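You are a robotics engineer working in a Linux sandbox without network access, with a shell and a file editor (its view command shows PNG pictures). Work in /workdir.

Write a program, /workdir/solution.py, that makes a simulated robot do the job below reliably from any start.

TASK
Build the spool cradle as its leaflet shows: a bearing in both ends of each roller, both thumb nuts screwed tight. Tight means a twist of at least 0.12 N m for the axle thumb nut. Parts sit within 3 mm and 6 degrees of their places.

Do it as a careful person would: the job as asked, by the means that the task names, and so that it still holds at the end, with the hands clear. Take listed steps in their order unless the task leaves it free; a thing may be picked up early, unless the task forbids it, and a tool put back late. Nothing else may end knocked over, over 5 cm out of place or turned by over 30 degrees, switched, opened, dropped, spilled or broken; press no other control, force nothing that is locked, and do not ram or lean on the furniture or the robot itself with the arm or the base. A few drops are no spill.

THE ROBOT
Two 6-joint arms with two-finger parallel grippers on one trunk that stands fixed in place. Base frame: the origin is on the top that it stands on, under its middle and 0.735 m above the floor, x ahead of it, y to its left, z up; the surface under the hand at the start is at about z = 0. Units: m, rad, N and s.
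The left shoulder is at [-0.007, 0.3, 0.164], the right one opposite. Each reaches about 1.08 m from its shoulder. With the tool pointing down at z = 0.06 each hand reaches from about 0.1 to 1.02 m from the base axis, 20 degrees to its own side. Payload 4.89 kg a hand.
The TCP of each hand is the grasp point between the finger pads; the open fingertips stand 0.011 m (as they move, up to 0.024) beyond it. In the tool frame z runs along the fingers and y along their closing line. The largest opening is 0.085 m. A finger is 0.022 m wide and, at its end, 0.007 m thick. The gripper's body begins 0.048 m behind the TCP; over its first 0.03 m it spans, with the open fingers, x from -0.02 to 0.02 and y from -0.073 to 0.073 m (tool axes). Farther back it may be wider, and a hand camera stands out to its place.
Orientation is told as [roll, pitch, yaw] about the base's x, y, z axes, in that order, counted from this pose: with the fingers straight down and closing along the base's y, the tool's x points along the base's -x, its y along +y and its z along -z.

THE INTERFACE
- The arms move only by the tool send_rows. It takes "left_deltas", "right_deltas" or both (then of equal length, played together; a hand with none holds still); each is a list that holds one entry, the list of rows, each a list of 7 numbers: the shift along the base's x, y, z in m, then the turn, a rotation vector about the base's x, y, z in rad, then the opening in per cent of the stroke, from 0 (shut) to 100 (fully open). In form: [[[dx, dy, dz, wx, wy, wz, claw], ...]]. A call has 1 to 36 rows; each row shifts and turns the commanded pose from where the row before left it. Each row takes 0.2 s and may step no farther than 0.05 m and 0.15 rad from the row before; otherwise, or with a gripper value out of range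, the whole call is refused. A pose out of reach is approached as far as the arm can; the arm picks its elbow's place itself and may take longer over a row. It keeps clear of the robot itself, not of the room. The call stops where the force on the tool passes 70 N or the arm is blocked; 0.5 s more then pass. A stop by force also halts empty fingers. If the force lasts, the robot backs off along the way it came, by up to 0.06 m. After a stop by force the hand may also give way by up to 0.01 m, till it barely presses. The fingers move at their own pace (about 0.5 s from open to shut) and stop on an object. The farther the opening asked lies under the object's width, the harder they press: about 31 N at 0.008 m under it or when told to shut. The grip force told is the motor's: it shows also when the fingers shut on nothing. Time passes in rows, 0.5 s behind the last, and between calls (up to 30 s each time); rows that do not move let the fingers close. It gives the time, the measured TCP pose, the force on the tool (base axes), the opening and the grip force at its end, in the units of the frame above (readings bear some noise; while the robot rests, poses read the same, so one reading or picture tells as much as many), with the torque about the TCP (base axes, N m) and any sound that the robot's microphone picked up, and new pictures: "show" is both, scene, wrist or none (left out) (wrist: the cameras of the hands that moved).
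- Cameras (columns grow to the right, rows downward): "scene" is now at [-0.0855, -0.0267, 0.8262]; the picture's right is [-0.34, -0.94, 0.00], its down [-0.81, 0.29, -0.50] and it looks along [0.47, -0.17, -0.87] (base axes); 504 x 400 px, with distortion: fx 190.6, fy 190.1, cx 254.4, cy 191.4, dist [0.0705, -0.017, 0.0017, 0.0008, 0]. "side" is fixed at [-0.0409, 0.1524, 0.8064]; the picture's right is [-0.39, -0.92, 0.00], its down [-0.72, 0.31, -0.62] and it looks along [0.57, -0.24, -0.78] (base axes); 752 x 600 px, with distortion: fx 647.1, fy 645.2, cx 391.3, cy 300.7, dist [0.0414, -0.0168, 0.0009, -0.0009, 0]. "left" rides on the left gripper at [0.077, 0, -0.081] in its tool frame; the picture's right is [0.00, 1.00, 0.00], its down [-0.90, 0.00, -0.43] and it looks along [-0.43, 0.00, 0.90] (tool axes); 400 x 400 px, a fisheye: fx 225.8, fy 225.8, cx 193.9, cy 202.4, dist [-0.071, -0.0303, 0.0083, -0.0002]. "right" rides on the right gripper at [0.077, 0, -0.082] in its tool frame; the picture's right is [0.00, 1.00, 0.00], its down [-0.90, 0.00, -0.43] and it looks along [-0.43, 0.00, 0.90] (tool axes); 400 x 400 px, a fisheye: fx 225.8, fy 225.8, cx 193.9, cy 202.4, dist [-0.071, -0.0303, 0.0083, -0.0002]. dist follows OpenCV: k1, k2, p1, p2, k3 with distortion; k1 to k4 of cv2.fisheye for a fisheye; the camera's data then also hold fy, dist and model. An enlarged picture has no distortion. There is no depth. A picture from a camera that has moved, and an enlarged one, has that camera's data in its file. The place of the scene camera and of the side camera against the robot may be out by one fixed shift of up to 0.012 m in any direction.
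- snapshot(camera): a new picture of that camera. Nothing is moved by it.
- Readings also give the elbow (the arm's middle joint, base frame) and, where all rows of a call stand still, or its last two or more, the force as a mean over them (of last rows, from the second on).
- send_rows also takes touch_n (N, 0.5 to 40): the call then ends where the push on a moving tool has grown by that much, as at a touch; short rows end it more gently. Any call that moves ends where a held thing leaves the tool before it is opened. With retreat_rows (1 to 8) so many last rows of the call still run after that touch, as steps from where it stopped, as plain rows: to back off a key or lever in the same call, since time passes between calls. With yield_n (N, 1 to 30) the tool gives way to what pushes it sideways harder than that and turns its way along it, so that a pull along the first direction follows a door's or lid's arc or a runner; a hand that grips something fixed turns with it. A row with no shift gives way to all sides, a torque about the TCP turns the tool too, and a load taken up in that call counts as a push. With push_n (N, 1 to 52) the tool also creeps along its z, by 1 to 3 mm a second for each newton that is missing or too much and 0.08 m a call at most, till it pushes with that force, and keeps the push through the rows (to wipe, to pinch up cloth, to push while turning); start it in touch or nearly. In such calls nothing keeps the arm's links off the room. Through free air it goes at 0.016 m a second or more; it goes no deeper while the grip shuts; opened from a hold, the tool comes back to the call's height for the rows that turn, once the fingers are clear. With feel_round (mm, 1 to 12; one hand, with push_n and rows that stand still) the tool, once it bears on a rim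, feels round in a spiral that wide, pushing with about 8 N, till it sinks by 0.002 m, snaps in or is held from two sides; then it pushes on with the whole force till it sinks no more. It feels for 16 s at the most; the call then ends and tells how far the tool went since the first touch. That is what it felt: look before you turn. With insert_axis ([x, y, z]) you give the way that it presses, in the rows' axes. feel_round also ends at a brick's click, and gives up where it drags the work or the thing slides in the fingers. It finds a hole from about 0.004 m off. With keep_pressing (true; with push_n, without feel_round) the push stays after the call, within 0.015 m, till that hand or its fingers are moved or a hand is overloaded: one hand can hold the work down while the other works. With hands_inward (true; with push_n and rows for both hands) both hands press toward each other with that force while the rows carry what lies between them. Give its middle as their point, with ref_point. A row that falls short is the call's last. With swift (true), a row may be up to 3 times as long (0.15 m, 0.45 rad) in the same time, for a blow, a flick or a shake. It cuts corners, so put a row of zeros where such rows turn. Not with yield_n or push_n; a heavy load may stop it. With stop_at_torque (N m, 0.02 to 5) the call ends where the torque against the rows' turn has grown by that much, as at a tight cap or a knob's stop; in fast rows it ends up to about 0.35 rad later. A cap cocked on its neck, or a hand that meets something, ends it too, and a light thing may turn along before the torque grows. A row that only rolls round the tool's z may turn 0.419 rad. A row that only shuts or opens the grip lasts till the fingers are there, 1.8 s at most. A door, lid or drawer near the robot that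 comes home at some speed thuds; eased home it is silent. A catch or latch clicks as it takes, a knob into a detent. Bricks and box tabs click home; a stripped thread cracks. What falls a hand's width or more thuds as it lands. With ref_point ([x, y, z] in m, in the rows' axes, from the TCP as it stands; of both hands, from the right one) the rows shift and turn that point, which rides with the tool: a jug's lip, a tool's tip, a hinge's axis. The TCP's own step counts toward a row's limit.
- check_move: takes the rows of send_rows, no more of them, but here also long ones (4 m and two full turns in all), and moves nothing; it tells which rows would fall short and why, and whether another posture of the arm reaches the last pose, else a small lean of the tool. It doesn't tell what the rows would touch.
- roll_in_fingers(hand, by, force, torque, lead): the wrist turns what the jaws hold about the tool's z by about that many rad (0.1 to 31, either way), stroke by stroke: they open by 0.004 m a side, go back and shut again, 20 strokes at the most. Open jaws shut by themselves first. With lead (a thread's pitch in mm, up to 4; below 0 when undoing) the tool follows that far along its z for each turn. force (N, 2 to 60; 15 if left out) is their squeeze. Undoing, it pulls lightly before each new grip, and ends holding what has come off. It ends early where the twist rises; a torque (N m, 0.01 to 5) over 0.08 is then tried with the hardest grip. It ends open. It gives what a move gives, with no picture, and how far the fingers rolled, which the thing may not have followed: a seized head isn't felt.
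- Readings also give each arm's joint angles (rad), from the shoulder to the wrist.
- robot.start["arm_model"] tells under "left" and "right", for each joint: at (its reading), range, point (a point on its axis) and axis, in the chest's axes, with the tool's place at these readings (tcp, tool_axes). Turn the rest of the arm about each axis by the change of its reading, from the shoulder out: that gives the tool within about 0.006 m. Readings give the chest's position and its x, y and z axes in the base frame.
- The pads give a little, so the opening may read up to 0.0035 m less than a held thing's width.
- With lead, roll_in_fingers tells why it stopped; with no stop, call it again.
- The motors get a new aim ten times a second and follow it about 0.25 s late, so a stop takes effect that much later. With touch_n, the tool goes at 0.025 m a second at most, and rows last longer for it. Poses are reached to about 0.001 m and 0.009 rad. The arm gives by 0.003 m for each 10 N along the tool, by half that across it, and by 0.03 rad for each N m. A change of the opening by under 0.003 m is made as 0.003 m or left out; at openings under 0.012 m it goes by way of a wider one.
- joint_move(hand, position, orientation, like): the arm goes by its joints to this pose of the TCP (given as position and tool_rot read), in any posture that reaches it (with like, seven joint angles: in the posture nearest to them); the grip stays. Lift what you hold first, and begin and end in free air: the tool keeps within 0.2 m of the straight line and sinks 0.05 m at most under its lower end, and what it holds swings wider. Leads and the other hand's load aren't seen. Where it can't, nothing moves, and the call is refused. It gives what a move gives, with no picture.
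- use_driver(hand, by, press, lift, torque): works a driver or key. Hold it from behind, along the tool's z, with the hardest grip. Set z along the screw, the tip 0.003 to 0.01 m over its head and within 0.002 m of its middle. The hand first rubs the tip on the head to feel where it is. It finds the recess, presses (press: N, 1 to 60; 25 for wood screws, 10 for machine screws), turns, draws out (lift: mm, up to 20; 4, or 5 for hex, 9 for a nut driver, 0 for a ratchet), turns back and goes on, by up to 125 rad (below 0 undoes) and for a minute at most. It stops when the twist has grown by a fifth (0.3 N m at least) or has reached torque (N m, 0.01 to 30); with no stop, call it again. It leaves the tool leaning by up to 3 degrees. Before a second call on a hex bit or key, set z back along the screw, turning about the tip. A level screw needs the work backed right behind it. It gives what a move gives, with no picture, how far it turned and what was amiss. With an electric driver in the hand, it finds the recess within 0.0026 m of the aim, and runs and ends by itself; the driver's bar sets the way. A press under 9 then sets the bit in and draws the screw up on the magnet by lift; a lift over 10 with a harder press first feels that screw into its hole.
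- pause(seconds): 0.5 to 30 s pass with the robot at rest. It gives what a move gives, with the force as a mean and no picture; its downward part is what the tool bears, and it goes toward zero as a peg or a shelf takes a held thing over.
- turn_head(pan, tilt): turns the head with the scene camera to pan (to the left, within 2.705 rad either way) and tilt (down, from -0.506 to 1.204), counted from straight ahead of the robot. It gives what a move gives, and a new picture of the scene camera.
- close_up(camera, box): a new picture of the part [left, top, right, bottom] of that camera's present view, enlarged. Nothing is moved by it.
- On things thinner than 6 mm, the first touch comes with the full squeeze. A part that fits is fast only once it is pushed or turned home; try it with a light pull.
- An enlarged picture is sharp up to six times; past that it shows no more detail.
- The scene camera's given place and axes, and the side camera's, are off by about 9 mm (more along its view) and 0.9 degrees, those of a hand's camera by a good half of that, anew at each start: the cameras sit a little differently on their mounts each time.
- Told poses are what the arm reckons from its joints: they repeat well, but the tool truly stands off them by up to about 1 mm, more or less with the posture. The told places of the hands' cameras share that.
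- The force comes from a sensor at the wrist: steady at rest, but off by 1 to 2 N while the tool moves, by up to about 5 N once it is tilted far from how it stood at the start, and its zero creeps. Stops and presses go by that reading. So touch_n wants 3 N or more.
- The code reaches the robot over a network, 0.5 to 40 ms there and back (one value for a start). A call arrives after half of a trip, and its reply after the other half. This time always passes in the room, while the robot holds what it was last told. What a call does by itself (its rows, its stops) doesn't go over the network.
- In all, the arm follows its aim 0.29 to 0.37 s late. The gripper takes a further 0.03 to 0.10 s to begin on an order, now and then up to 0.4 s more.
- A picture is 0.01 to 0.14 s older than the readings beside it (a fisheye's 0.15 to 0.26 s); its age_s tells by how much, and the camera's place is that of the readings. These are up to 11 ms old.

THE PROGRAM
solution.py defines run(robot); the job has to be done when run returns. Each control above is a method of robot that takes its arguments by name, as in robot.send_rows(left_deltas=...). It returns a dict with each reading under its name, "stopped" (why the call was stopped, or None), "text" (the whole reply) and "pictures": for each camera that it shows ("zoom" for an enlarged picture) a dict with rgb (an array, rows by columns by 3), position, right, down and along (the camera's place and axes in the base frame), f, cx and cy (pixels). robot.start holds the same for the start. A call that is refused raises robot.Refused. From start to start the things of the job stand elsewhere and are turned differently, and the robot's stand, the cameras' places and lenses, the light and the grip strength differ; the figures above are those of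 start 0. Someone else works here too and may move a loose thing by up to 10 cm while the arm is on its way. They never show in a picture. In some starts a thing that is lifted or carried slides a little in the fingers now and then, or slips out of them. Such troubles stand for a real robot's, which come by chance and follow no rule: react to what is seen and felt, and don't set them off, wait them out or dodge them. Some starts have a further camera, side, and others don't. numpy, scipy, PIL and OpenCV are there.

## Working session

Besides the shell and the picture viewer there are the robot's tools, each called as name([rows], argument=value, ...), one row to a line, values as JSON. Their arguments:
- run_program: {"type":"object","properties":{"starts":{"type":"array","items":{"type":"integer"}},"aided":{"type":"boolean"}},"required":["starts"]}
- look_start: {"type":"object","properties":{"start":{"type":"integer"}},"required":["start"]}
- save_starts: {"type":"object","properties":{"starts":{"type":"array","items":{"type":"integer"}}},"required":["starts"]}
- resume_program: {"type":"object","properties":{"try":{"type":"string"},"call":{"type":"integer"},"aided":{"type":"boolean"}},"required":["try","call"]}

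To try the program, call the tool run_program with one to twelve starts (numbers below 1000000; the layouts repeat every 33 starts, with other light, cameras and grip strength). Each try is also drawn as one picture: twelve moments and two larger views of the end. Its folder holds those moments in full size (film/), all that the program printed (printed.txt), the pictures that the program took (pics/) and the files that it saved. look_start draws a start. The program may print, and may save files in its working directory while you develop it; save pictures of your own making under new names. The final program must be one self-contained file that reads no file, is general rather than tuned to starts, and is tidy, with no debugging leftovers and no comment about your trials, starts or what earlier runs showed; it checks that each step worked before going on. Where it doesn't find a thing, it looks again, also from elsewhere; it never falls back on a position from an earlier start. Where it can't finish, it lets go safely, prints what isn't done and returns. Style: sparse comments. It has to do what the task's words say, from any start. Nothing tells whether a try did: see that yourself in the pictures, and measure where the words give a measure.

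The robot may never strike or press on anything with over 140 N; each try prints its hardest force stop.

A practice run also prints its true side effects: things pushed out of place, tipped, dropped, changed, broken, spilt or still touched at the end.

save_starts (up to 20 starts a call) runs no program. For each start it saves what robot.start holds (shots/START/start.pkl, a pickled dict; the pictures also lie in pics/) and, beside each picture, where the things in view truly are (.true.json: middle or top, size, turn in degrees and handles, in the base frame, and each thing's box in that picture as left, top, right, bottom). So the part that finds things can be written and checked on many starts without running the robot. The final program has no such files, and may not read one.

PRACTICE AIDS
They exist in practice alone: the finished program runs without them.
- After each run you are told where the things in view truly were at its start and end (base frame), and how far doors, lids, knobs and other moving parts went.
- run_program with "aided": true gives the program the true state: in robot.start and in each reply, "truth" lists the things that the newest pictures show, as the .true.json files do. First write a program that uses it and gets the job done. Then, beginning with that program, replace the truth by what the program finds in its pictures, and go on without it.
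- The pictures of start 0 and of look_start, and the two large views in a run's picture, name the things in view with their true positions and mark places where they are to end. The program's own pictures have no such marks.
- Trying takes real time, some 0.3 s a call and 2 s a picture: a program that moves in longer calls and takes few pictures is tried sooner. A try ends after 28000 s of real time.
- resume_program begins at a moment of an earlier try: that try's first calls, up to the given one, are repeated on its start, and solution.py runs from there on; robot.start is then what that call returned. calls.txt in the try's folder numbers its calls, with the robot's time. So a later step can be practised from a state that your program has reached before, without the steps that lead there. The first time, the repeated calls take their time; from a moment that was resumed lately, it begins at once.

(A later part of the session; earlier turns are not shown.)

```bash
cd /workdir; cat dev/p2_see.py
```

```text
# ---------------------------------------------------------------- measuring in pictures

GREY, ORANGE, GREEN, BRASS = np.array([[0.4, 0.4, 0.2], [1, -1, 0], [0, 1, -1], [1, 0, -1]], np.float32)

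# Where an edge shows, by how far its normal faces the eye.
ALL, NEAR, FAR, BEYOND = (-2, 2), (0.4, 2), (-2, -0.35), (-2, -0.001)

# The tint falls along the normals, or goes either way at a glossy edge.
Edge = namedtuple("Edge", "points normals tint glossy side")
Fit = namedtuple("Fit", "pos rot support")


def ring(radius, z, tint, at=ZERO, glossy=False, side=ALL, hole=False):
    normals = heading(np.linspace(0, 2 * np.pi, 48, endpoint=False))
    return Edge(at + z * UP + radius * normals, -normals if hole else normals, tint, glossy, side)


def plate(length, width, corner, z, tint):
    points, normals = [], []
    for k in range(4):
        half = np.array([length, width] if k % 2 == 0 else [width, length]) / 2 - corner
        side = np.linspace(-half[1], half[1], int(half[1] / 0.0015))
        angles = np.r_[0 * side, np.radians([15, 35, 55, 75])]
        centres = np.c_[half[0] + 0 * angles, np.r_[side, [half[1]] * 4], z + 0 * angles]
        points.append(spin(k * np.pi / 2).apply(centres + corner * heading(angles)))
        normals.append(heading(angles + k * np.pi / 2))
    return Edge(np.vstack(points), np.vstack(normals), tint, False, BEYOND)


class View:
    """A picture of the hand's camera, placed by the TCP, the camera's told axes and the arm's bearing."""

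    def __init__(self, picture, tcp, told, bearing, mount):
        self.picture, self.rgb = picture, picture["rgb"].astype(np.float32)
        self.tcp, self.told, self.bearing = tcp, told, bearing
        self.free = np.zeros(self.rgb.shape[:2], np.uint8)
        self.free[4:-4, 4:-4] = 1
        self.correct(mount)

    def correct(self, mount):
        """The mount holds the camera's place from the TCP, its turn off the told axes, and the arm's tilt."""
        turned = Rot.from_rotvec(spin(self.bearing).apply(flat(mount[6:]))) * self.told
        self.eye = self.tcp + turned.apply(mount[:3])
        self.axes = (turned * Rot.from_rotvec(mount[3:6])).as_matrix()

    def project(self, points):
        lens, ray = self.picture, (points - self.eye) @ self.axes
        if "dist" in lens:
            off = np.hypot(ray[..., 0], ray[..., 1]) + 1e-12
            angle = np.arctan2(off, ray[..., 2])
            scale = angle * np.polyval([*lens["dist"][3::-1], 1], angle ** 2) / off
        else:
            scale = 1 / ray[..., 2]
        return ray[..., :2] * scale[..., None] * [lens["f"], lens.get("fy", lens["f"])] + [lens["cx"], lens["cy"]]

    def cover(self, corners):
        """Sets aside what a convex body hides."""
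        cv2.fillConvexPoly(self.free, cv2.convexHull(self.project(corners).clip(-1e4, 1e4).astype(np.int32)), 0)

    def within(self, pixels):
        columns, rows = np.moveaxis(np.clip(pixels, 0, np.array(self.free.shape[::-1]) - 1).astype(int), -1, 0)
        return self.free[rows, columns] > 0

    def sample(self, pixels):
        return cv2.remap(self.rgb, pixels.astype(np.float32), None, cv2.INTER_LINEAR, borderMode=cv2.BORDER_REPLICATE)

    def colours(self, points):
        return self.sample(self.project(points))

    def shown(self, edge, pos, rot, solids=()):
        """Which of an edge's points this view shows."""
        points = pos + rot.apply(edge.points)
        sight = self.eye - points
        own = rot.inv().apply(sight)
        facing = (own * edge.normals).sum(1) / np.linalg.norm(own[:, :2], axis=1)
        shown = self.within(self.project(points)) & (facing > edge.side[0]) & (facing < edge.side[1])
        for centre, radius, top in solids:
            nearest = ((centre - points)[:, :2] * sight[:, :2]).sum(1) / (sight[:, :2] ** 2).sum(1)
            share = np.clip(nearest, 0, (top - points[:, 2]) / sight[:, 2])
            gap = np.linalg.norm((points + share[:, None] * sight - centre)[:, :2], axis=1)
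            shown &= (gap > radius + 0.0005) | (points[:, 2] > top - 0.002)
        return shown

    def trace(self, edge, pos, rot, reach, solids=()):
        """Finds an edge near where it is expected: model points, pixels, directions, and the count looked for."""
        shown = self.shown(edge, pos, rot, solids)
        if shown.sum() < 5:
            return np.zeros((0, 3)), np.zeros((0, 2)), np.zeros((0, 2)), 0
        own, normals = edge.points[shown], edge.normals[shown]
        points = pos + rot.apply(own)
        pixels = self.project(points)
        along = self.project(points + 1e-4 * rot.apply(np.cross(UP, normals))) - pixels
        along /= np.linalg.norm(along, axis=1)[:, None]
        across = along[:, ::-1] * [1, -1]
        scale = ((self.project(points + 1e-4 * rot.apply(normals)) - pixels) * across).sum(1) / 1e-4
        across *= np.sign(scale)[:, None]
        span = int(max(4, 2 * reach * np.median(abs(scale)))) + 7
        steps = np.arange(-span, span + 1) / 2
        profile = sum(self.sample((pixels + k * along)[:, None] + across[:, None] * steps[:, None])
                      for k in (-1, 0, 1)) @ edge.tint / 3
        slope = -gaussian_filter1d(profile, 2, axis=1, order=1)
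        slope = abs(slope) if edge.glossy else slope
        best = slope[:, 7:-7].argmax(1) + 7
        before, peak, after = (slope[np.arange(len(best)), best + k] for k in (-1, 0, 1))
        offset = steps[best] + 0.25 * (before - after) / np.minimum(before - 2 * peak + after, -1e-6)
        found = (peak >= np.maximum(before, after)) & (peak > max(0.5, 0.3 * np.median(peak)))
        return own[found], (pixels + across * offset[:, None])[found], across[found], len(own)


def misses(view, traced, pos, rot):
    own, pixels, across, _ = traced
    return ((view.project(pos + own @ rot.as_matrix().T) - pixels) * across).sum(1)


def search(views, shape, pos, rot, shifts, span, solids=(), turns=(0,)):
    """Of these shifts and turns about the vertical, the pose at which a shape's edges show best."""
    score, count = np.zeros((len(turns), len(shifts))), 1
    for view, edge in product(views, shape):
        shown = view.shown(edge, pos, rot, solids)
        count += shown.sum()
        for row, turn in zip(score, turns if shown.any() else ()):
            turned = spin(turn) * rot
            points = pos + turned.apply(edge.points[shown]) + shifts[:, None]
            out = span * turned.apply(edge.normals[shown])
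            inner, outer = view.colours(points - out), view.colours(points + out)
            step = (inner - outer) @ edge.tint / ((inner + outer) @ GREY + 20)
            # No part is green, but the mouths of the rack's sockets have the outline of one.
            own = inner[..., 1] < 1.3 * inner[..., 0] + 4
            row += (own * np.tanh(6 * (abs(step) if edge.glossy else step))).sum(1)
    turn, shift = np.unravel_index(score.argmax(), score.shape)
    return Fit(pos + shifts[shift], spin(turns[turn]) * rot, score.max() / count)


def grid(reach, step):
    ticks = np.arange(-reach, reach + step / 2, step)
    return np.array([[x, y, 0.0] for x in ticks for y in ticks])


def fit(views, shape, pos, rot, free, reaches=(0.001, 0.0005, 0.0004), solids=()):
    """Refines a pose; free holds, as rows, the shifts and turns (own axes) that it may make."""
    def posed(amounts):
        change = amounts @ free
        return pos + rot.apply(change[:3]), rot * Rot.from_rotvec(change[3:])

    def errors(amounts):
        pose = posed(amounts)
        return np.concatenate([misses(view, traced, *pose) for view, traced in seen])

    for reach in reaches:
        seen = [(view, view.trace(edge, pos, rot, reach, solids)) for view in views for edge in shape]
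        if sum(len(traced[0]) for _, traced in seen) < 12:
            return Fit(pos, rot, 0.0)
        best = least_squares(errors, np.zeros(len(free)), loss="cauchy", f_scale=max(0.5, 500 * reach), x_scale="jac")
        pos, rot = posed(best.x)
    close = max(1.0, 0.0002 * views[0].picture["f"] / np.linalg.norm(pos - views[0].eye))
    return Fit(pos, rot, (abs(best.fun) < close).sum() / sum(traced[3] for _, traced in seen))


SLIDING, LYING, LOOSE = (np.eye(6)[rows] for rows in ([0, 1], [0, 1, 5], [0, 1, 2, 3, 4]))


class Camera:
    """The camera on a hand."""

    def __init__(self, hand):
        self.hand, self.lens = hand, hand.robot.start["pictures"][hand.side]
        told = self.axes_of(self.lens)
        self.seat = hand.rot.inv() * told
        self.mount = np.r_[told.inv().apply(self.lens["position"] - hand.pos), np.zeros(5)]

    @staticmethod
    def axes_of(picture):
        return Rot.from_matrix(np.c_[picture["right"], picture["down"], picture["along"]])

    def view(self, picture, told=None):
        told = self.axes_of(picture) if told is None else told
        return View(picture, self.hand.pos, told, -self.hand.joints[0], self.mount)

    def wide(self):
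        return self.view(self.hand.robot.snapshot(camera=self.hand.side)["pictures"][self.hand.side])

    def look(self, points, margin):
        """An enlarged picture that holds these points."""
        rim = margin * heading(np.arange(8) * np.pi / 4)
        pixels = self.view(self.lens, self.hand.rot * self.seat).project(np.reshape(points, (-1, 1, 3)) + rim)
        size = np.array(self.lens["rgb"].shape[1::-1])
        low, high = np.clip(pixels.min((0, 1)), 0, size - 40), np.clip(pixels.max((0, 1)), 40, size)
        reply = self.hand.robot.close_up(camera=self.hand.side, box=[*map(float, low), *map(float, high)])
        return self.view(reply["pictures"]["zoom"])

    def calibrate(self, views, shape, pos, rot):
        """Finds the mount from several views of a shape on the table whose first edge is its outline."""
        def posed(values):
            for view in views:
                view.correct(self.mount + values[:8])
            return pos + flat(values[8:10]), rot * spin(values[10])

        def errors(values):
            pose = posed(values)
            return np.concatenate([misses(view, traced, *pose) for view, traced in seen] + [values * 20])

        seen, values = [], np.zeros(11)
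        for view in views:
            near = search([view], shape[:1], pos, rot, grid(0.03, 0.002), 0.002).pos
            alone = fit([view], shape[:1], near, rot, np.eye(6)[[0, 1, 2, 5]], (0.005, 0.002, 0.001))
            seen.append((view, view.trace(shape[0], alone.pos, alone.rot, 0.001)))
        for softness, reach in ((3.0, 0.001), (1.0, 0.0008), (0.5, 0.0005), (0.4, 0.0005)):
            values = least_squares(errors, values, loss="cauchy", f_scale=softness, x_scale="jac").x
            pose = posed(values)
            seen = [(view, view.trace(edge, *pose, reach)) for view in views for edge in shape]
        support = min((abs(misses(view, traced, *pose)) < 1.5).sum() / max(traced[3], 1) for view, traced in seen[::len(shape)])
        if support > 0.5:
            self.mount = self.mount + values[:8]
        return Fit(*pose, support)
```

```bash
cd /workdir; cat dev/p3_kit.py
```

```text
# ---------------------------------------------------------------- the kit

# A part's origin is the middle of its underside; hold is how far above that the fingertips take it.
Kind = namedtuple("Kind", "name width height hold shape")
Part = namedtuple("Part", "kind pos rot")

AXLES, AXLE_TOP = [mm(44, 10, 0), mm(-44, 10, 0)], 0.110
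SOCKETS, SOCKET_TOP = [mm(15, -15, 0), mm(-15, -15, 0)], 0.026
OUTLINE = plate(0.1323, 0.0563, 0.0086, 0.008, ORANGE)
CAPPED = OUTLINE._replace(points=OUTLINE.points + mm(0, 0, 91))

FRAME = Kind("frame", 0.056, 0.008, 0.0, [OUTLINE] + [ring(0.003, AXLE_TOP, GREY, at, glossy=True) for at in AXLES])
RACK = Kind("rack", 0.088, 0.005, 0.0, [plate(0.0883, 0.1423, 0.0067, 0.005, GREEN)])
BAR = Kind("brace bar", 0.012, 0.091, 0.057, [
    ring(0.00454, 0.091, GREY, glossy=True), ring(0.006, 0.0895, GREY, glossy=True, side=NEAR)])
BEARING = Kind("bearing", 0.022, 0.007, -0.001, [ring(0.00605, 0.00675, GREY), ring(0.00915, 0.00675, GREY, hole=True)])
ROLLER = Kind("roller", 0.038, 0.072, 0.058, [
    ring(0.019, 0.0715, GREY, glossy=True, side=FAR), ring(0.0185, 0.072, GREY, side=NEAR),
    ring(0.01113, 0.071, GREY, hole=True), ring(0.019, 0.0005, -GREY, side=NEAR)])
SPACER = Kind("spacer", 0.014, 0.008, 0.0015, [
    ring(0.007, 0.0075, GREY, glossy=True, side=FAR), ring(0.007, 0.0003, GREY, glossy=True, side=NEAR),
    ring(0.0042, 0.007, GREY, glossy=True, hole=True)])
CHEEK = Kind("cheek", 0.056, 0.008, 0.0015, [OUTLINE] + [ring(radius, 0.0068, ORANGE, at, side=BEYOND, hole=True)
                                                        for radius, spots in ((0.0042, AXLES), (0.0062, SOCKETS)) for at in spots])
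NUT = Kind("thumb nut", 0.029, 0.014, 0.004, [ring(0.00603, 0.014, BRASS)])

RACKED = [(BAR, mm(x, 50, 5)) for x in (21, -21)] + [(BEARING, mm(x, y, 11)) for y in (-7, -49) for x in (21, -21)]
STEPS = [(kind, at + z * UP) for kind, spots, z in (
    (BAR, SOCKETS, 0.008), (BEARING, AXLES, 0.011), (ROLLER, AXLES, 0.011), (BEARING, AXLES, 0.076),
    (SPACER, AXLES, 0.083), (CHEEK, [ZERO], 0.091), (NUT, AXLES, 0.099)) for at in spots]
LEAFLET_WIDTH, LEAFLET_SLOPE = 0.42, 0.7


def box(xs, ys, zs):
    return np.array([[x, y, z] for x in xs for y in ys for z in zs])


def bulk(kind):
    """Points around a part, in its own axes."""
    if kind in (FRAME, CHEEK, RACK):
        rim = kind.shape[0].points[::4] * [1, 1, 0]
    else:
        rim = kind.width / 2 * heading(np.arange(16) * np.pi / 8)
    tips = [at + AXLE_TOP * UP for at in AXLES] if kind is FRAME else []
    return np.vstack([rim, rim + kind.height * UP, *tips])


def waist(kind):
    return 0.032 if kind is ROLLER else kind.width


def silhouette(kind, lying):
    """A round part's outline from above, about the point under its middle; lying, it runs along x."""
    tint, glossy = {NUT.name: (-BRASS, False), ROLLER.name: (-GREY, False)}.get(kind.name, (GREY, True))
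    if not lying:
        return ring(0.49 * kind.width, kind.height, tint, glossy=glossy)
    return plate(kind.height, waist(kind), 0.001, kind.width / 2, tint)._replace(glossy=glossy, side=ALL)


def recognise(view, part, reach):
    """A part as a close view shows it, if it stands within reach of where it is thought to."""
    kind, pos, rot = part
    if kind is CHEEK:
        pos = search([view], kind.shape, pos, rot, grid(reach, 0.0012), 0.0012).pos
        found = fit([view], kind.shape, pos, rot, LYING, (0.004, 0.002, 0.0007, 0.0005))
        if found.support < 0.6:
            found = fit([view], kind.shape, *found[:2], np.eye(6), (0.006, 0.004, 0.002, 0.001, 0.0005))
    else:
        pos = search([view], kind.shape, pos, rot, grid(reach, 0.0005), 0.0004).pos
        found = fit([view], kind.shape, pos, rot, SLIDING, (0.0006, 0.0004, 0.0003))
    return Part(kind, found.pos, found.rot) if found.support > 0.6 else None


def same_way(plate, known):
    """A plate that looks much alike both ways round, turned the way that it was known to be."""
    if plate and known and (plate.rot * known.rot.inv()).magnitude() > np.pi / 2:
        return plate._replace(rot=plate.rot * spin(np.pi))
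    return plate or known


def solids_of(part):
    """Upright cylinders (centre, radius, top) that fill a part."""
    kind = part.kind
    if kind is RACK:
        spots = [(mm(x, y, 0), 0.024, 0.005) for x in (-22, 22) for y in (-49, -16, 16, 49)]
        spots += [(flat(at), 0.01, 0.02 if kind is BAR else 0.011) for kind, at in RACKED]
    elif kind is FRAME or kind is CHEEK:
        spots = [(mm(x, y, 0), 0.015, 0.008) for x in np.linspace(-52, 52, 7) for y in (-14, 14)]
        if kind is FRAME:
            spots += [(at, 0.004, AXLE_TOP) for at in AXLES] + [(at, 0.0093, SOCKET_TOP) for at in SOCKETS]
    else:
        spots = [(ZERO, kind.width / 2, kind.height)]
    return [(part.pos + part.rot.apply(at), radius, part.pos[2] + top) for at, radius, top in spots]


# ---------------------------------------------------------------- finding the parts

class Plan:
    """The table as seen from above, at a pixel a millimetre; what stands tall is voted out among the views."""

    def __init__(self, views, height=0.007):
        self.views = views
        self.points = np.dstack(np.broadcast_arrays(*np.meshgrid(np.arange(90, 800), np.arange(-400, 190)), 1000 * height)) / 1000
        layers = self.layers(self.points)
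        self.table = np.median(layers[::8, ::8], (0, 1, 2))
        self.rgb = np.median(layers, -2) / self.table
        self.grey = np.log(self.rgb @ GREY + 0.05)
        self.hull = np.log((layers[..., -2, :] / self.table) @ GREY + 0.05)
        self.open = np.ones(self.grey.shape, bool)

    def layers(self, points):
        """The colours that the four nearest views show at these points, sorted."""
        colours = np.stack([view.colours(points) for view in self.views], -2)
        ranges = np.stack([np.linalg.norm(points - view.eye, axis=-1) for view in self.views], -1)
        ranges += np.stack([~view.within(view.project(points)) for view in self.views], -1) | (colours.max(-1) < 6)
        return np.sort(np.take_along_axis(colours, ranges.argsort(-1)[..., :4, None], -2), -2)

    @staticmethod
    def share(rgb, channel):
        """By how much one channel stands out from the other two."""
        return (rgb[..., channel] - np.delete(rgb, channel, -1).max(-1)) / (rgb.sum(-1) + 0.3)

    @staticmethod
    def around(image, inner, outer):
        radius = np.hypot(*np.mgrid[-30:31, -30:31])
        kernel = (radius >= inner) & (radius <= outer)
        return cv2.filter2D(image.astype(np.float32), -1, kernel / kernel.sum())

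    def claim(self, centre, radius):
        self.open = self.open & (np.linalg.norm((self.points - centre)[..., :2], axis=-1) > radius)

    def line(self, near, slant, length):
        """The clearest straight edge of this length that runs about along x: its middle and its turn."""
        best, found = 0.45, None
        colour = cv2.GaussianBlur(np.log(self.rgb + 0.05).astype(np.float32), (0, 0), 1.5)
        own = np.dstack(np.broadcast_arrays(*np.meshgrid(np.arange(-420, 420, 4), np.arange(-110, 110)), 0)) / 1000
        for angle in np.radians(np.arange(-slant, slant + 0.1, 0.5)):
            points = near + own @ spin(angle).as_matrix().T
            pixels = ((points - self.points[0, 0])[..., :2] * 1000).astype(np.float32)
            turned = cv2.remap(colour, pixels, None, cv2.INTER_LINEAR, borderMode=cv2.BORDER_REPLICATE)
            step = np.tanh(abs(turned[4:] - turned[:-4]).max(-1) / 0.1)
            score = cv2.blur(step, (int(length / 0.004), 1), borderType=cv2.BORDER_CONSTANT)
            row, column = np.unravel_index(score.argmax(), score.shape)
            if score[row, column] > best:
                best, found = score[row, column], (points[row + 2, column], spin(angle))
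        return found

    def bounds(self):
        """The table's edge and the leaflet's foot."""
        return self.line(mm(450, 120, 0), 8, 0.6), self.line(mm(450, -310, 0), 35, LEAFLET_WIDTH)

    def confine(self, edge, foot):
        """Sets aside what lies past the table's edges, by the right arm's foot, too far left and on the leaflet."""
        x, y, _ = np.moveaxis(self.points, -1, 0)
        self.open &= (x > 0.135) & (np.hypot(x - 0.06, y + 0.42) > 0.17) & (y < 0.45 - 0.5 * x)
        if edge:
            self.open &= ((self.points - edge[0]) @ edge[1].as_matrix())[..., 1] < -0.003
        if foot:
            x, y, z = np.moveaxis((self.points - foot[0]) @ foot[1].as_matrix(), -1, 0)
            self.open &= (y > np.minimum(z - 0.004, 0.02)) | (abs(x) > LEAFLET_WIDTH / 2 - y + z)

    def slab(self, inside, outside, length, width):
        """The best place and turn for a rectangle that is filled with one mask and bordered by none of another."""
        inside, outside = (cv2.resize((mask * self.open).astype(np.float32), None, fx=0.5, fy=0.5,
                                      interpolation=cv2.INTER_AREA) for mask in (inside, outside))
        y, x = np.mgrid[-48:49, -48:49] * 0.002
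        best, found = 0.6, None
        for angle in np.radians(np.arange(0, 180, 3)):
            out = np.maximum(abs(x * np.cos(angle) + y * np.sin(angle)) - length / 2,
                             abs(y * np.cos(angle) - x * np.sin(angle)) - width / 2)
            body, border = out < 0, (out > 0) & (out < 0.008)
            score = cv2.filter2D(inside, -1, body / body.sum()) - cv2.filter2D(outside, -1, border / border.sum())
            row, column = np.unravel_index(score.argmax(), score.shape)
            if score[row, column] > best:
                best, found = score[row, column], (flat(self.points[2 * row, 2 * column]), spin(angle))
        if found:
            own = abs((self.points - found[0]) @ found[1].as_matrix())
            self.open &= (own[..., 0] > length / 2 + 0.003) | (own[..., 1] > width / 2 + 0.003)
        return found

    def way_round(self, place, spots, mark):
        """Of a plate's two turns, the one at which its spots are marked more; and how much they are."""
        mark = cv2.dilate(mark.astype(np.float32), np.ones((9, 9)))
        turns, marks = [place[1], place[1] * spin(np.pi)], []
        for turn in turns:
            pixels = np.round((place[0] + turn.apply(spots) - self.points[0, 0])[:, :2] * 1000).astype(int)
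            marks.append(mark[tuple(np.clip(pixels[:, ::-1], 0, np.array(mark.shape) - 1).T)].mean())
        return max(marks), turns[int(np.argmax(marks))]

    def plates(self):
        """The frame and the cheek, which shows holes where the frame has axles."""
        red = self.share(self.rgb, 0) > 0.15
        slabs = [self.slab(np.maximum(red, 0.5 * (self.grey < -0.5)), red, 0.132, 0.056) for _ in range(2)]
        slabs = [slab for slab in slabs if slab]
        glow = np.log(self.rgb[..., 0] + 0.2)
        holes = self.around(glow, 7, 10) - self.around(glow, 0, 3)
        slabs.sort(key=lambda slab: self.way_round(slab, AXLES, holes)[0])
        marks = [(FRAME, SOCKETS, -self.around(glow, 0, 7)), (CHEEK, AXLES + SOCKETS, holes)]
        found = [Part(kind, slab[0], self.way_round(slab, spots, mark)[1]) for slab, (kind, spots, mark) in zip(slabs, marks)]
        return found + [None] * (2 - len(found))

    def rack(self):
        green = self.share(self.rgb, 1)
        slab = self.slab(green > 0.12, green > 0.12, 0.088, 0.142)
        spots = [at for kind, at in RACKED if kind is BEARING]
        return slab and Part(RACK, slab[0], self.way_round(slab, spots, -self.around(green, 0, 10))[1])

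    def patches(self, kind):
        """Places that stand out in a round part's colour and size, however it lies; with how much they do."""
        blue = self.share(self.rgb, 2).clip(0)
        tone = 3 * blue if kind is NUT else -self.grey if kind is ROLLER else np.log(self.rgb[..., 2] + 0.3) - 3 * blue
        if kind is BEARING:
            tone = tone + 3 * abs(tone - self.around(tone, 0, 4))
        tone, score = cv2.resize(tone.astype(np.float32), None, fx=0.5, fy=0.5, interpolation=cv2.INTER_AREA), -1
        spot = np.dstack(np.broadcast_arrays(*np.mgrid[-32:33, -32:33][::-1], 0)) * 0.002
        for angle in np.arange(0, np.pi, 0.4 * kind.width / max(kind.width, 1.5 * kind.height)):
            own = (spot @ spin(angle).as_matrix())[..., :2]
            out = abs(own) - [kind.height / 2, kind.width / 2]
            areas = [out.max(-1) < 0] + [(abs(out[..., k] - 0.005) < 0.003) & (out[..., 1 - k] < 0) & (way * own[..., k] > 0)
                                         for k in (0, 1) for way in (1, -1)]
            body, *borders = (cv2.filter2D(tone, -1, area / area.sum()) for area in areas)
            along, across = body - np.maximum(*borders[:2]), body - np.maximum(*borders[2:])
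            score = np.maximum(score, 0.6 * across + 0.4 * np.minimum(along, across))
        found = []
        for _ in range(3):
            best = np.unravel_index(np.where(self.open[::2, ::2], score, -1).argmax(), score.shape)
            found.append((score[best], self.points[::2, ::2][best]))
            self.claim(found[-1][1], max(kind.width, kind.height) / 2 + 0.006)
        return found

    def rounds(self):
        """The round parts that stand on the table, the clearest of each kind first."""
        around, grey, blue = self.around, self.grey, np.maximum(self.share(self.rgb, 2), 0)
        scores = [(NUT, 0.1, around(blue, 7, 13) - around(blue, 17, 22)),
                  (ROLLER, 0.4, around(self.hull, 22, 28) - np.maximum(around(self.hull, 0, 9), around(self.hull, 9, 18))),
                  (SPACER, 0.15, around(grey, 4, 6.5) - np.maximum(around(grey, 0, 2.5), around(grey, 9, 12))),
                  (BEARING, 0.15, np.minimum(around(grey, 13, 16), around(grey, 4, 5.5) + 0.1) - around(grey, 6.5, 9))]
        found = []
        for kind, least, score in scores:
            for _ in range(4):
                best = np.unravel_index(np.where(self.open, score, -1).argmax(), score.shape)
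                if score[best] < least:
                    break
                found.append(Part(kind, flat(self.points[best]), LEVEL))
                self.claim(self.points[best], kind.width / 2 + (0.025 if kind is ROLLER else 0.006))
        return found
```

```bash
cd /workdir; sed -n 1,330p dev/p4_job.py
```

```text
# ---------------------------------------------------------------- the job

CLEAR = 0.128
SURVEY = [mm(x, y, 250) for x, y in ((580, -50), (400, -50), (220, -50), (220, -210), (400, -210), (580, -210))]
SIDEWAYS = -np.pi / 2
LEAD, TURN, TIGHT = 0.00125, 4.6, 0.14
SCOOP = 0.8
GAP = 0.013
TRIES = 12

# The spot is where the fingertips go.
Stance = namedtuple("Stance", "spot yaw pitch")
# A part out of place: the spot is under its middle, and one that lies has an axis.
Stray = namedtuple("Stray", "kind spot axis")


class Builder:
    def __init__(self, robot):
        self.robot = robot
        self.hand = Hand(robot, "left")
        self.camera = Camera(self.hand)
        self.frame = self.rack = self.edge = self.leaflet = None
        self.loose, self.tried, self.built = [], [], []
        self.held = self.grip = self.begun = None

    # ------------------------------------------------ knowing where things are

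    @property
    def capped(self):
        return any(kind is CHEEK for kind, _ in self.built)

    def on_frame(self, at):
        return self.frame.pos + self.frame.rot.apply(at)

    def cradle(self, frame=None):
        frame = frame or self.frame
        mounted = [Part(kind, frame.pos + frame.rot.apply(at), frame.rot) for kind, at in self.built]
        return [solid for part in [frame] + mounted for solid in solids_of(part)]

    def obstacles(self, but=None):
        parts = [part for part in self.loose + [self.rack] if part and (but is None or apart(part.pos, but) > 0.012)]
        return self.cradle() + [solid for part in parts for solid in solids_of(part)]

    def clearance(self, points, solids):
        """How far points of the hand stay from the things on and around the table."""
        gaps = [points[:, 0].min() - 0.09, 0.82 - points[points[:, 2] < 0.2, 0].max(initial=0)]
        for centre, radius, top in solids:
            beside = np.hypot(*(points - centre).T[:2]) - radius
            gaps.append(np.maximum(np.minimum(beside, 3 * beside), points[:, 2] - top).min())
        if self.leaflet:
            x, y, z = self.leaflet[1].inv().apply(points - flat(self.leaflet[0])).T
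            gaps.append(np.maximum(0.8 * (y + LEAFLET_SLOPE * z), abs(x) - LEAFLET_WIDTH / 2).min() - 0.005)
        return min(gaps)

    def roomiest(self, stances, opening, solids):
        """Of the stances within reach, the one in which the hand has the most room; and that room."""
        points, best, chosen = skin(opening), -np.inf, (None, -np.inf)
        for spot, yaw, pitch in stances:
            rot, pivot = Rot.from_rotvec(leaning(yaw, pitch)) * spin(yaw), tips(opening, pitch)
            tcp = spot - rot.apply(pivot)
            if not self.hand.manages(tcp, rot, CLEAR - spot[2]):
                continue
            room = self.clearance(tcp + rot.apply(points), [solid for solid in solids if apart(solid[0], spot) < 0.1 + solid[2] * 1.5])
            # The hand had best lean with the camera up and away from the leaflet.
            merit = min(room, 0.015) + (np.sign(pitch) * (0.004 + 0.003 * np.sin(yaw)) if pitch else -0.001 * abs(yaw - SIDEWAYS))
            if merit > best:
                best, chosen = merit, (Stance(spot, yaw, pitch), room)
        return chosen

    def scan(self, tries):
        """Views of the whole table, taken from elsewhere once tries have failed."""
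        views, shift = [], 0.04 * (tries > 1) * heading(2.0 * tries)
        for pos in SURVEY:
            self.hand.travel(pos + shift, SIDEWAYS, 0)
            views.append(self.unveiled(self.camera.wide()))
        return views

    def survey(self, views):
        """Finds the cradle and whatever may be a part; each of those gets a close look before it is taken."""
        for view in views:
            view.correct(self.camera.mount)
        plan, cheek = Plan(views), None
        edge, foot = plan.bounds()
        self.edge, self.leaflet = edge or self.edge, foot or self.leaflet
        plan.confine(self.edge, self.leaflet)
        if self.capped:
            sparse = CAPPED._replace(points=CAPPED.points[::5], normals=CAPPED.normals[::5], side=ALL)
            frame = Part(FRAME, *search(views, [sparse], *self.frame[1:], grid(0.12, 0.005), 0.004, (), np.arange(-0.8, 0.81, 0.1))[:2])
            for centre, radius, _ in solids_of(frame):
                plan.claim(centre, radius + 0.002)
        else:
            frame, cheek = plan.plates()
        if frame is None:
            raise Mishap("the frame is not to be seen")
        self.frame = same_way(frame, self.frame) if self.built else frame
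        self.rack = same_way(plan.rack(), self.rack) if self.built else plan.rack()
        stood = [part for part in self.loose if part.kind is BAR and part.pos[2] < 0.002]
        racked = [Part(kind, self.rack.pos + self.rack.rot.apply(at), LEVEL) for kind, at in RACKED] if self.rack else []
        self.loose = stood + racked + plan.rounds() + [cheek] * bool(cheek)
        return views

    def calibrate(self, tries):
        """Finds the parts, and calibrates the camera on the frame."""
        surveyed, views = self.survey(self.scan(tries)), []
        for yaw, z, out in ((-3, 0.15, 0.04), (-1, 0.15, 0.04), (1, 0.15, 0.04), (1, 0.26, 0.03), (-1, 0.26, 0.03),
                            (-3, 0.26, 0.03), (-3, 0.2, 0.09), (-3, 0.2, -0.02)):
            self.hand.travel(self.frame.pos + z * UP + out * heading(yaw), yaw)
            views.append(self.camera.look(self.on_frame(bulk(FRAME)), 0.022))
        pos, rot, support = self.camera.calibrate(views, FRAME.shape, *self.frame[1:])
        self.survey(surveyed)
        if support < 0.5 or apart(pos, self.frame.pos) > 0.01 or (rot * self.frame.rot.inv()).magnitude() > 0.2:
            raise Mishap("the camera could not be calibrated on the frame")
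        self.frame = Part(FRAME, pos, rot)

    def look(self, points, margin):
        return self.unveiled(self.camera.look(points, margin))

    def unveiled(self, view):
        """A view without what the fingers and their load hide."""
        hand = self.hand
        half, tip = hand.opening / 2, tip_length(hand.opening)
        for side in (1, -1):
            view.cover(hand.point(box((-0.012, 0.012), (side * half, side * (half + 0.008)), (-tip - 0.001, 0.015))))
            view.cover(hand.point(box((-0.021, 0.021), (side * (half + 0.002), side * 0.075), (0.025, 0.05))))
        view.cover(hand.point(box((-0.021, 0.021), (-0.075, 0.075), (0.048, 0.06))))
        if self.held:
            view.cover(hand.point(self.held.pos + self.held.rot.apply(1.1 * bulk(self.held.kind))))
        return view

    def see_frame(self, yaw, height):
        """Measures the cradle afresh from above."""
        stand = 0.055 * heading(yaw)
        if self.held and self.held.kind is CHEEK:
            stand += 0.07 * max(heading(yaw + np.pi / 2), heading(yaw - np.pi / 2), key=lambda way: way[1])
        self.hand.travel(self.frame.pos + stand + height * UP, yaw)
        pos, rot, support = self.fit_frame([self.look(self.on_frame(bulk(FRAME)), 0.022)])
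        if support < 0.65:
            raise Mishap("the frame is not where it was")
        self.frame = Part(FRAME, pos, rot)

    def fit_frame(self, views):
        outline = [CAPPED if self.capped else OUTLINE]
        pos, rot, _ = search(views, outline, *self.frame[1:], grid(0.02, 0.002), 0.002, self.cradle(), np.arange(-0.4, 0.41, 0.04))
        if self.capped:
            # Until a nut clamps it, the cheek rocks on the spacers.
            _, y, z = hinge = mm(0, 10, 95)
            ways = np.vstack([LYING, [0, z, -y, 1, 0, 0]])
            pos, rot, support = fit(views, outline, pos, rot, ways, (0.004, 0.003, 0.0015, 0.0007, 0.0005))
            level = spin(swing_twist(rot)[1])
            return Fit(flat(pos + rot.apply(hinge) - level.apply(hinge)), level, support)
        solids = self.cradle(Part(FRAME, pos, rot))
        pos, rot, _ = fit(views, outline, pos, rot, LYING, (0.003, 0.002, 0.001), solids)
        pos, rot, _ = fit(views, FRAME.shape, pos, rot, LYING, (0.001, 0.0007, 0.0005), solids)
        return Fit(pos, rot, fit(views, outline, pos, rot, LYING, (0.0005,), solids).support)

    def see(self, part, reach):
        """Measures a part that stands about where it is thought to."""
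        return recognise(self.look(part.pos + part.rot.apply(bulk(part.kind)), reach + 0.003), part, reach)

    def see_held(self):
        """Measures how the part sits in the fingers."""
        hand, (kind, at, turn) = self.hand, self.held
        pos, rot = hand.point(at), hand.rot * turn
        views = [self.camera.look(pos + rot.apply(bulk(kind)), 0.01)]
        # Seen from one side, a shift along the fingers looks much like one across them; the first is the likelier.
        slides = np.arange(-max(0.014, 0.3 * kind.height), 0.01, 0.0002)
        pos = search(views, kind.shape, pos, rot, hand.rot.apply(slides[:, None] * UP), 0.0004).pos
        if kind is BAR:
            self.held = Part(kind, hand.rot.inv().apply(pos - hand.pos), turn)
            return
        ways = turn.inv().apply([[0, 1, 0], [0, 0, 1], [-kind.height, 0, 0]])
        found = fit(views, kind.shape, pos, rot, np.c_[ways, [ZERO, ZERO, ways[0]]], (0.0008, 0.0004, 0.0003))
        loose = fit(views, kind.shape, *found[:2], np.eye(6) if kind is CHEEK else LOOSE, (0.002, 0.001, 0.0005, 0.0003))
        if kind is CHEEK or loose.support > found.support + 0.15:
            found = loose
        if found.support < 0.4:
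            raise Mishap("the %s does not sit right in the fingers" % kind.name)
        at, turn = hand.rot.inv().apply(found.pos - hand.pos), hand.rot.inv() * found.rot
        lean, yaw = swing_twist(turn)
        top = at + turn.apply(kind.height * UP)
        turn = Rot.from_rotvec([0, lean[1] * (abs(lean[1]) > 0.02), 0]) * spin(yaw)
        self.held = Part(kind, top * [1, kind is CHEEK, 1] - turn.apply(kind.height * UP), turn)

    def inspect(self, part):
        """Hovers over a part that may be there; gives it as seen, if it is."""
        stance = self.stance_for(part)[0]
        if stance is None:
            return None
        self.hand.travel(at_height(part.pos, CLEAR + tip_length(part.kind.width)), stance.yaw, part.kind.width + 0.012)
        return self.see(part, 0.006)

    def tries_at(self, spot):
        return sum(apart(spot, other) < 0.01 for other in self.tried)

    def muster(self, kind, seat):
        """Tells whether all parts of a kind that are yet to be fitted stand where they can be taken."""
        doubtful = [part for part in self.loose if part.kind is kind and self.tries_at(part.pos) < 3]
        seen = list(filter(None, map(self.inspect, doubtful)))
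        due = sum(other is kind for other, _ in STEPS[len(self.built):])
        # One may have dropped onto its own place.
        if len(seen) < due and kind in (BEARING, NUT):
            self.begun = self.feel_axle(kind, seat)
        elif len(seen) < due:
            seen = [*filter(None, [self.inspect(Part(kind, self.on_frame(seat), self.frame.rot))]), *seen]
        self.loose = seen + [part for part in self.loose if part.kind is not kind]
        return len(seen) >= due or self.begun is not None

    def feel_axle(self, kind, seat):
        """How high a part sits that has come to rest on an axle's tip, if one has."""
        hand = self.hand
        self.see_frame(SIDEWAYS, CLEAR + 0.025)
        hand.go(at_height(self.on_frame(seat), CLEAR), opening=GAP, pivot=tips(GAP), rest=2)
        top = hand.lower(AXLE_TOP - 0.007, 4, tips(GAP))
        self.rise()
        return top - kind.height if top > AXLE_TOP - 0.004 else None

    def suspects(self, kind, views):
        """Places on the table, or on top of the cradle, where a round part may have fallen; the clearest first."""
        solids, places = self.obstacles(), []
        summit = max([0] + [top for _, radius, top in self.cradle() if radius > 0.0145])
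        for height in [summit + kind.height] * bool(summit > 0.05 > kind.height) + [0.02, 0.007]:
            for view, (centre, radius, top) in product(views, solids):
                if top > 0.05 > height:
                    view.cover(flat(centre) + bulk(Kind("", 2 * radius + 0.004, top + 0.002, 0, [])))
            plan = Plan(views, height)
            plan.confine(self.edge, self.leaflet)
            if height > 0.05:
                plan.open &= np.linalg.norm((plan.points - self.frame.pos)[..., :2], axis=-1) < 0.07
            for centre, radius, top in solids:
                if top > max(height - 0.008, 0.009) and (height < 0.05 or top > summit):
                    plan.claim(centre, radius + 0.002)
            for part in self.loose:
                for hole in AXLES + SOCKETS if part.kind is CHEEK else [ZERO]:
                    plan.claim(part.pos + part.rot.apply(hole), 0.009)
            if height < 0.01:
                places += [(0.3, part.pos) for part in copy(plan).rounds() if part.kind is kind]
            places += plan.patches(kind)
        chosen = []
        for contrast, place in sorted(places, key=lambda place: -place[0]):
            if contrast > 0.1 and all(np.linalg.norm(place - other) > 0.018 for _, other in chosen):
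                chosen.append((contrast, place))
        return chosen

    def stray(self, kind, views):
        """Looks closely at each suspect place; gives the best match that is not a part of the cradle."""
        solids, best, found = self.obstacles(), 0.55, None
        for contrast, place in self.suspects(kind, views):
            floor = max([0] + [top for centre, radius, top in solids if apart(centre, place) < radius > 0.0145 and top < place[2] + 0.002])
            stray, match = self.see_stray(kind, at_height(place, floor))
            merit = match + 0.4 * (min(contrast, 0.5) - 0.3) - 0.05 * self.tries_at(stray.spot)
            known = any(apart(centre, stray.spot) < radius and top > floor + 0.006 + 0.01 * (radius > 0.0145)
                        for centre, radius, top in solids)
            if merit > best and not known:
                best, found = merit, stray
            if best > 0.95:
                break
        return found

    def see_stray(self, kind, spot):
        """Looks at a spot from straight above; gives the stray that matches best, and how well."""
        yaw = SIDEWAYS if spot[1] > -0.08 else -SIDEWAYS
        self.hand.travel(at_height(spot, CLEAR + 0.025) + 0.077 * heading(yaw), yaw, 0.06)
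        size, reach, step = max(kind.width, kind.height), 0.008 + 0.3 * kind.width, 0.06 * kind.width
        view = self.look([spot, spot + kind.width * UP], size / 2 + reach + 0.005)
        seen = kind.height < kind.width and recognise(view, Part(kind, spot, LEVEL), reach)
        if seen:
            return Stray(kind, seen.pos, None), 1.1
        upright, lying = (search([view], [silhouette(kind, lies)], spot, LEVEL, grid(reach, step), 1.3 * step, (), turns)
                          for lies, turns in ((False, [0]), (True, np.arange(0, np.pi, 3 * step / size))))
        if kind is not BAR and upright.support > min(lying.support, 0.85):
            return Stray(kind, upright.pos, None), upright.support
        return Stray(kind, lying.pos, swing_twist(lying.rot)[1]), lying.support

    # ------------------------------------------------ handling

    def holding(self):
        return self.held is not None and self.hand.opening > 0.7 * self.grip

    def grasp(self, part, width):
        hand = self.hand
        hand.move(opening=0, rest=2)
        if not -0.0036 < hand.opening - width < 0.0045:
            hand.move(opening=width + 0.008, rest=2)
            raise Mishap("the fingers missed the %s" % part.kind.name)
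        at, turn = hand.rot.inv().apply(part.pos - hand.pos), hand.rot.inv() * part.rot
        at[1] = -turn.apply(part.kind.height / 2 * UP)[1]
        self.held, self.grip = Part(part.kind, at, turn), width

    def let_go(self):
        self.hand.ease()
        self.hand.move(opening=self.grip + 0.008, rest=2)
        self.held = None

    def underside(self):
        """Points around the fingertips and their load, in the hand's axes."""
        load = [self.held.pos + self.held.rot.apply(bulk(self.held.kind))] if self.held else []
        return np.vstack([tips(self.hand.opening, 1), tips(self.hand.opening, -1), *load])

    def rise(self, clear=CLEAR):
        """Lifts the fingers and their load to this height."""
        self.hand.climb(clear - self.hand.aim_rot.apply(self.underside())[:, 2].min(), step=0.02)

    def square(self, rot, point, spare=-0.1):
        """The yaws at which the fingers close along the y axis of something that is turned so."""
        low, high = self.hand.yaws(point)[[0, -1]] + [spare, -spare]
        return [yaw for yaw in swing_twist(rot)[1] + np.pi * np.arange(-2, 3) if low < yaw < high]

    def stance_for(self, part):
        """How to take a part, and whether it can be fitted from that hold."""
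        kind, pos, rot = part
        spot, solids = at_height(pos, max(pos[2] + kind.hold, 0.0015)), self.obstacles(but=pos)
        yaws = fitting = self.hand.yaws(pos)
        shifts = [0]
        if kind is CHEEK:
            yaws, shifts = self.square(rot, pos), [0, 0.025, -0.025, 0.048, -0.048]
            turn, ends = swing_twist(self.frame.rot * rot.inv())[1], self.square(self.frame.rot, self.frame.pos)
            fitting = [yaw for yaw in yaws if any(abs(wrap(yaw + turn - end)) < 1 for end in ends)]
        plain, room = self.roomiest([(spot, yaw, 0) for yaw in fitting], kind.width + 0.012, solids)
        if room < 0.001:
            stances = [(spot + rot.apply([shift, 0, 0]), yaw, pitch) for pitch in (0, 0.35, 0.6, -0.35) for shift in shifts for yaw in yaws]
            awkward, more = self.roomiest(stances, kind.width + 0.012, solids)
            if more > room + 0.002:
                return awkward, False
        return plain, True

    def reach(self, stance, width):
        """Lowers the open fingers into a stance until they touch; gives by how much they fall short."""
        hand, (spot, yaw, pitch) = self.hand, stance
        pivot = tips(width, pitch)
        hand.go(hand.inward(spot, CLEAR - pivot[2]), yaw, ZERO, opening=width + 0.012, rest=1 * (not pitch))
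```

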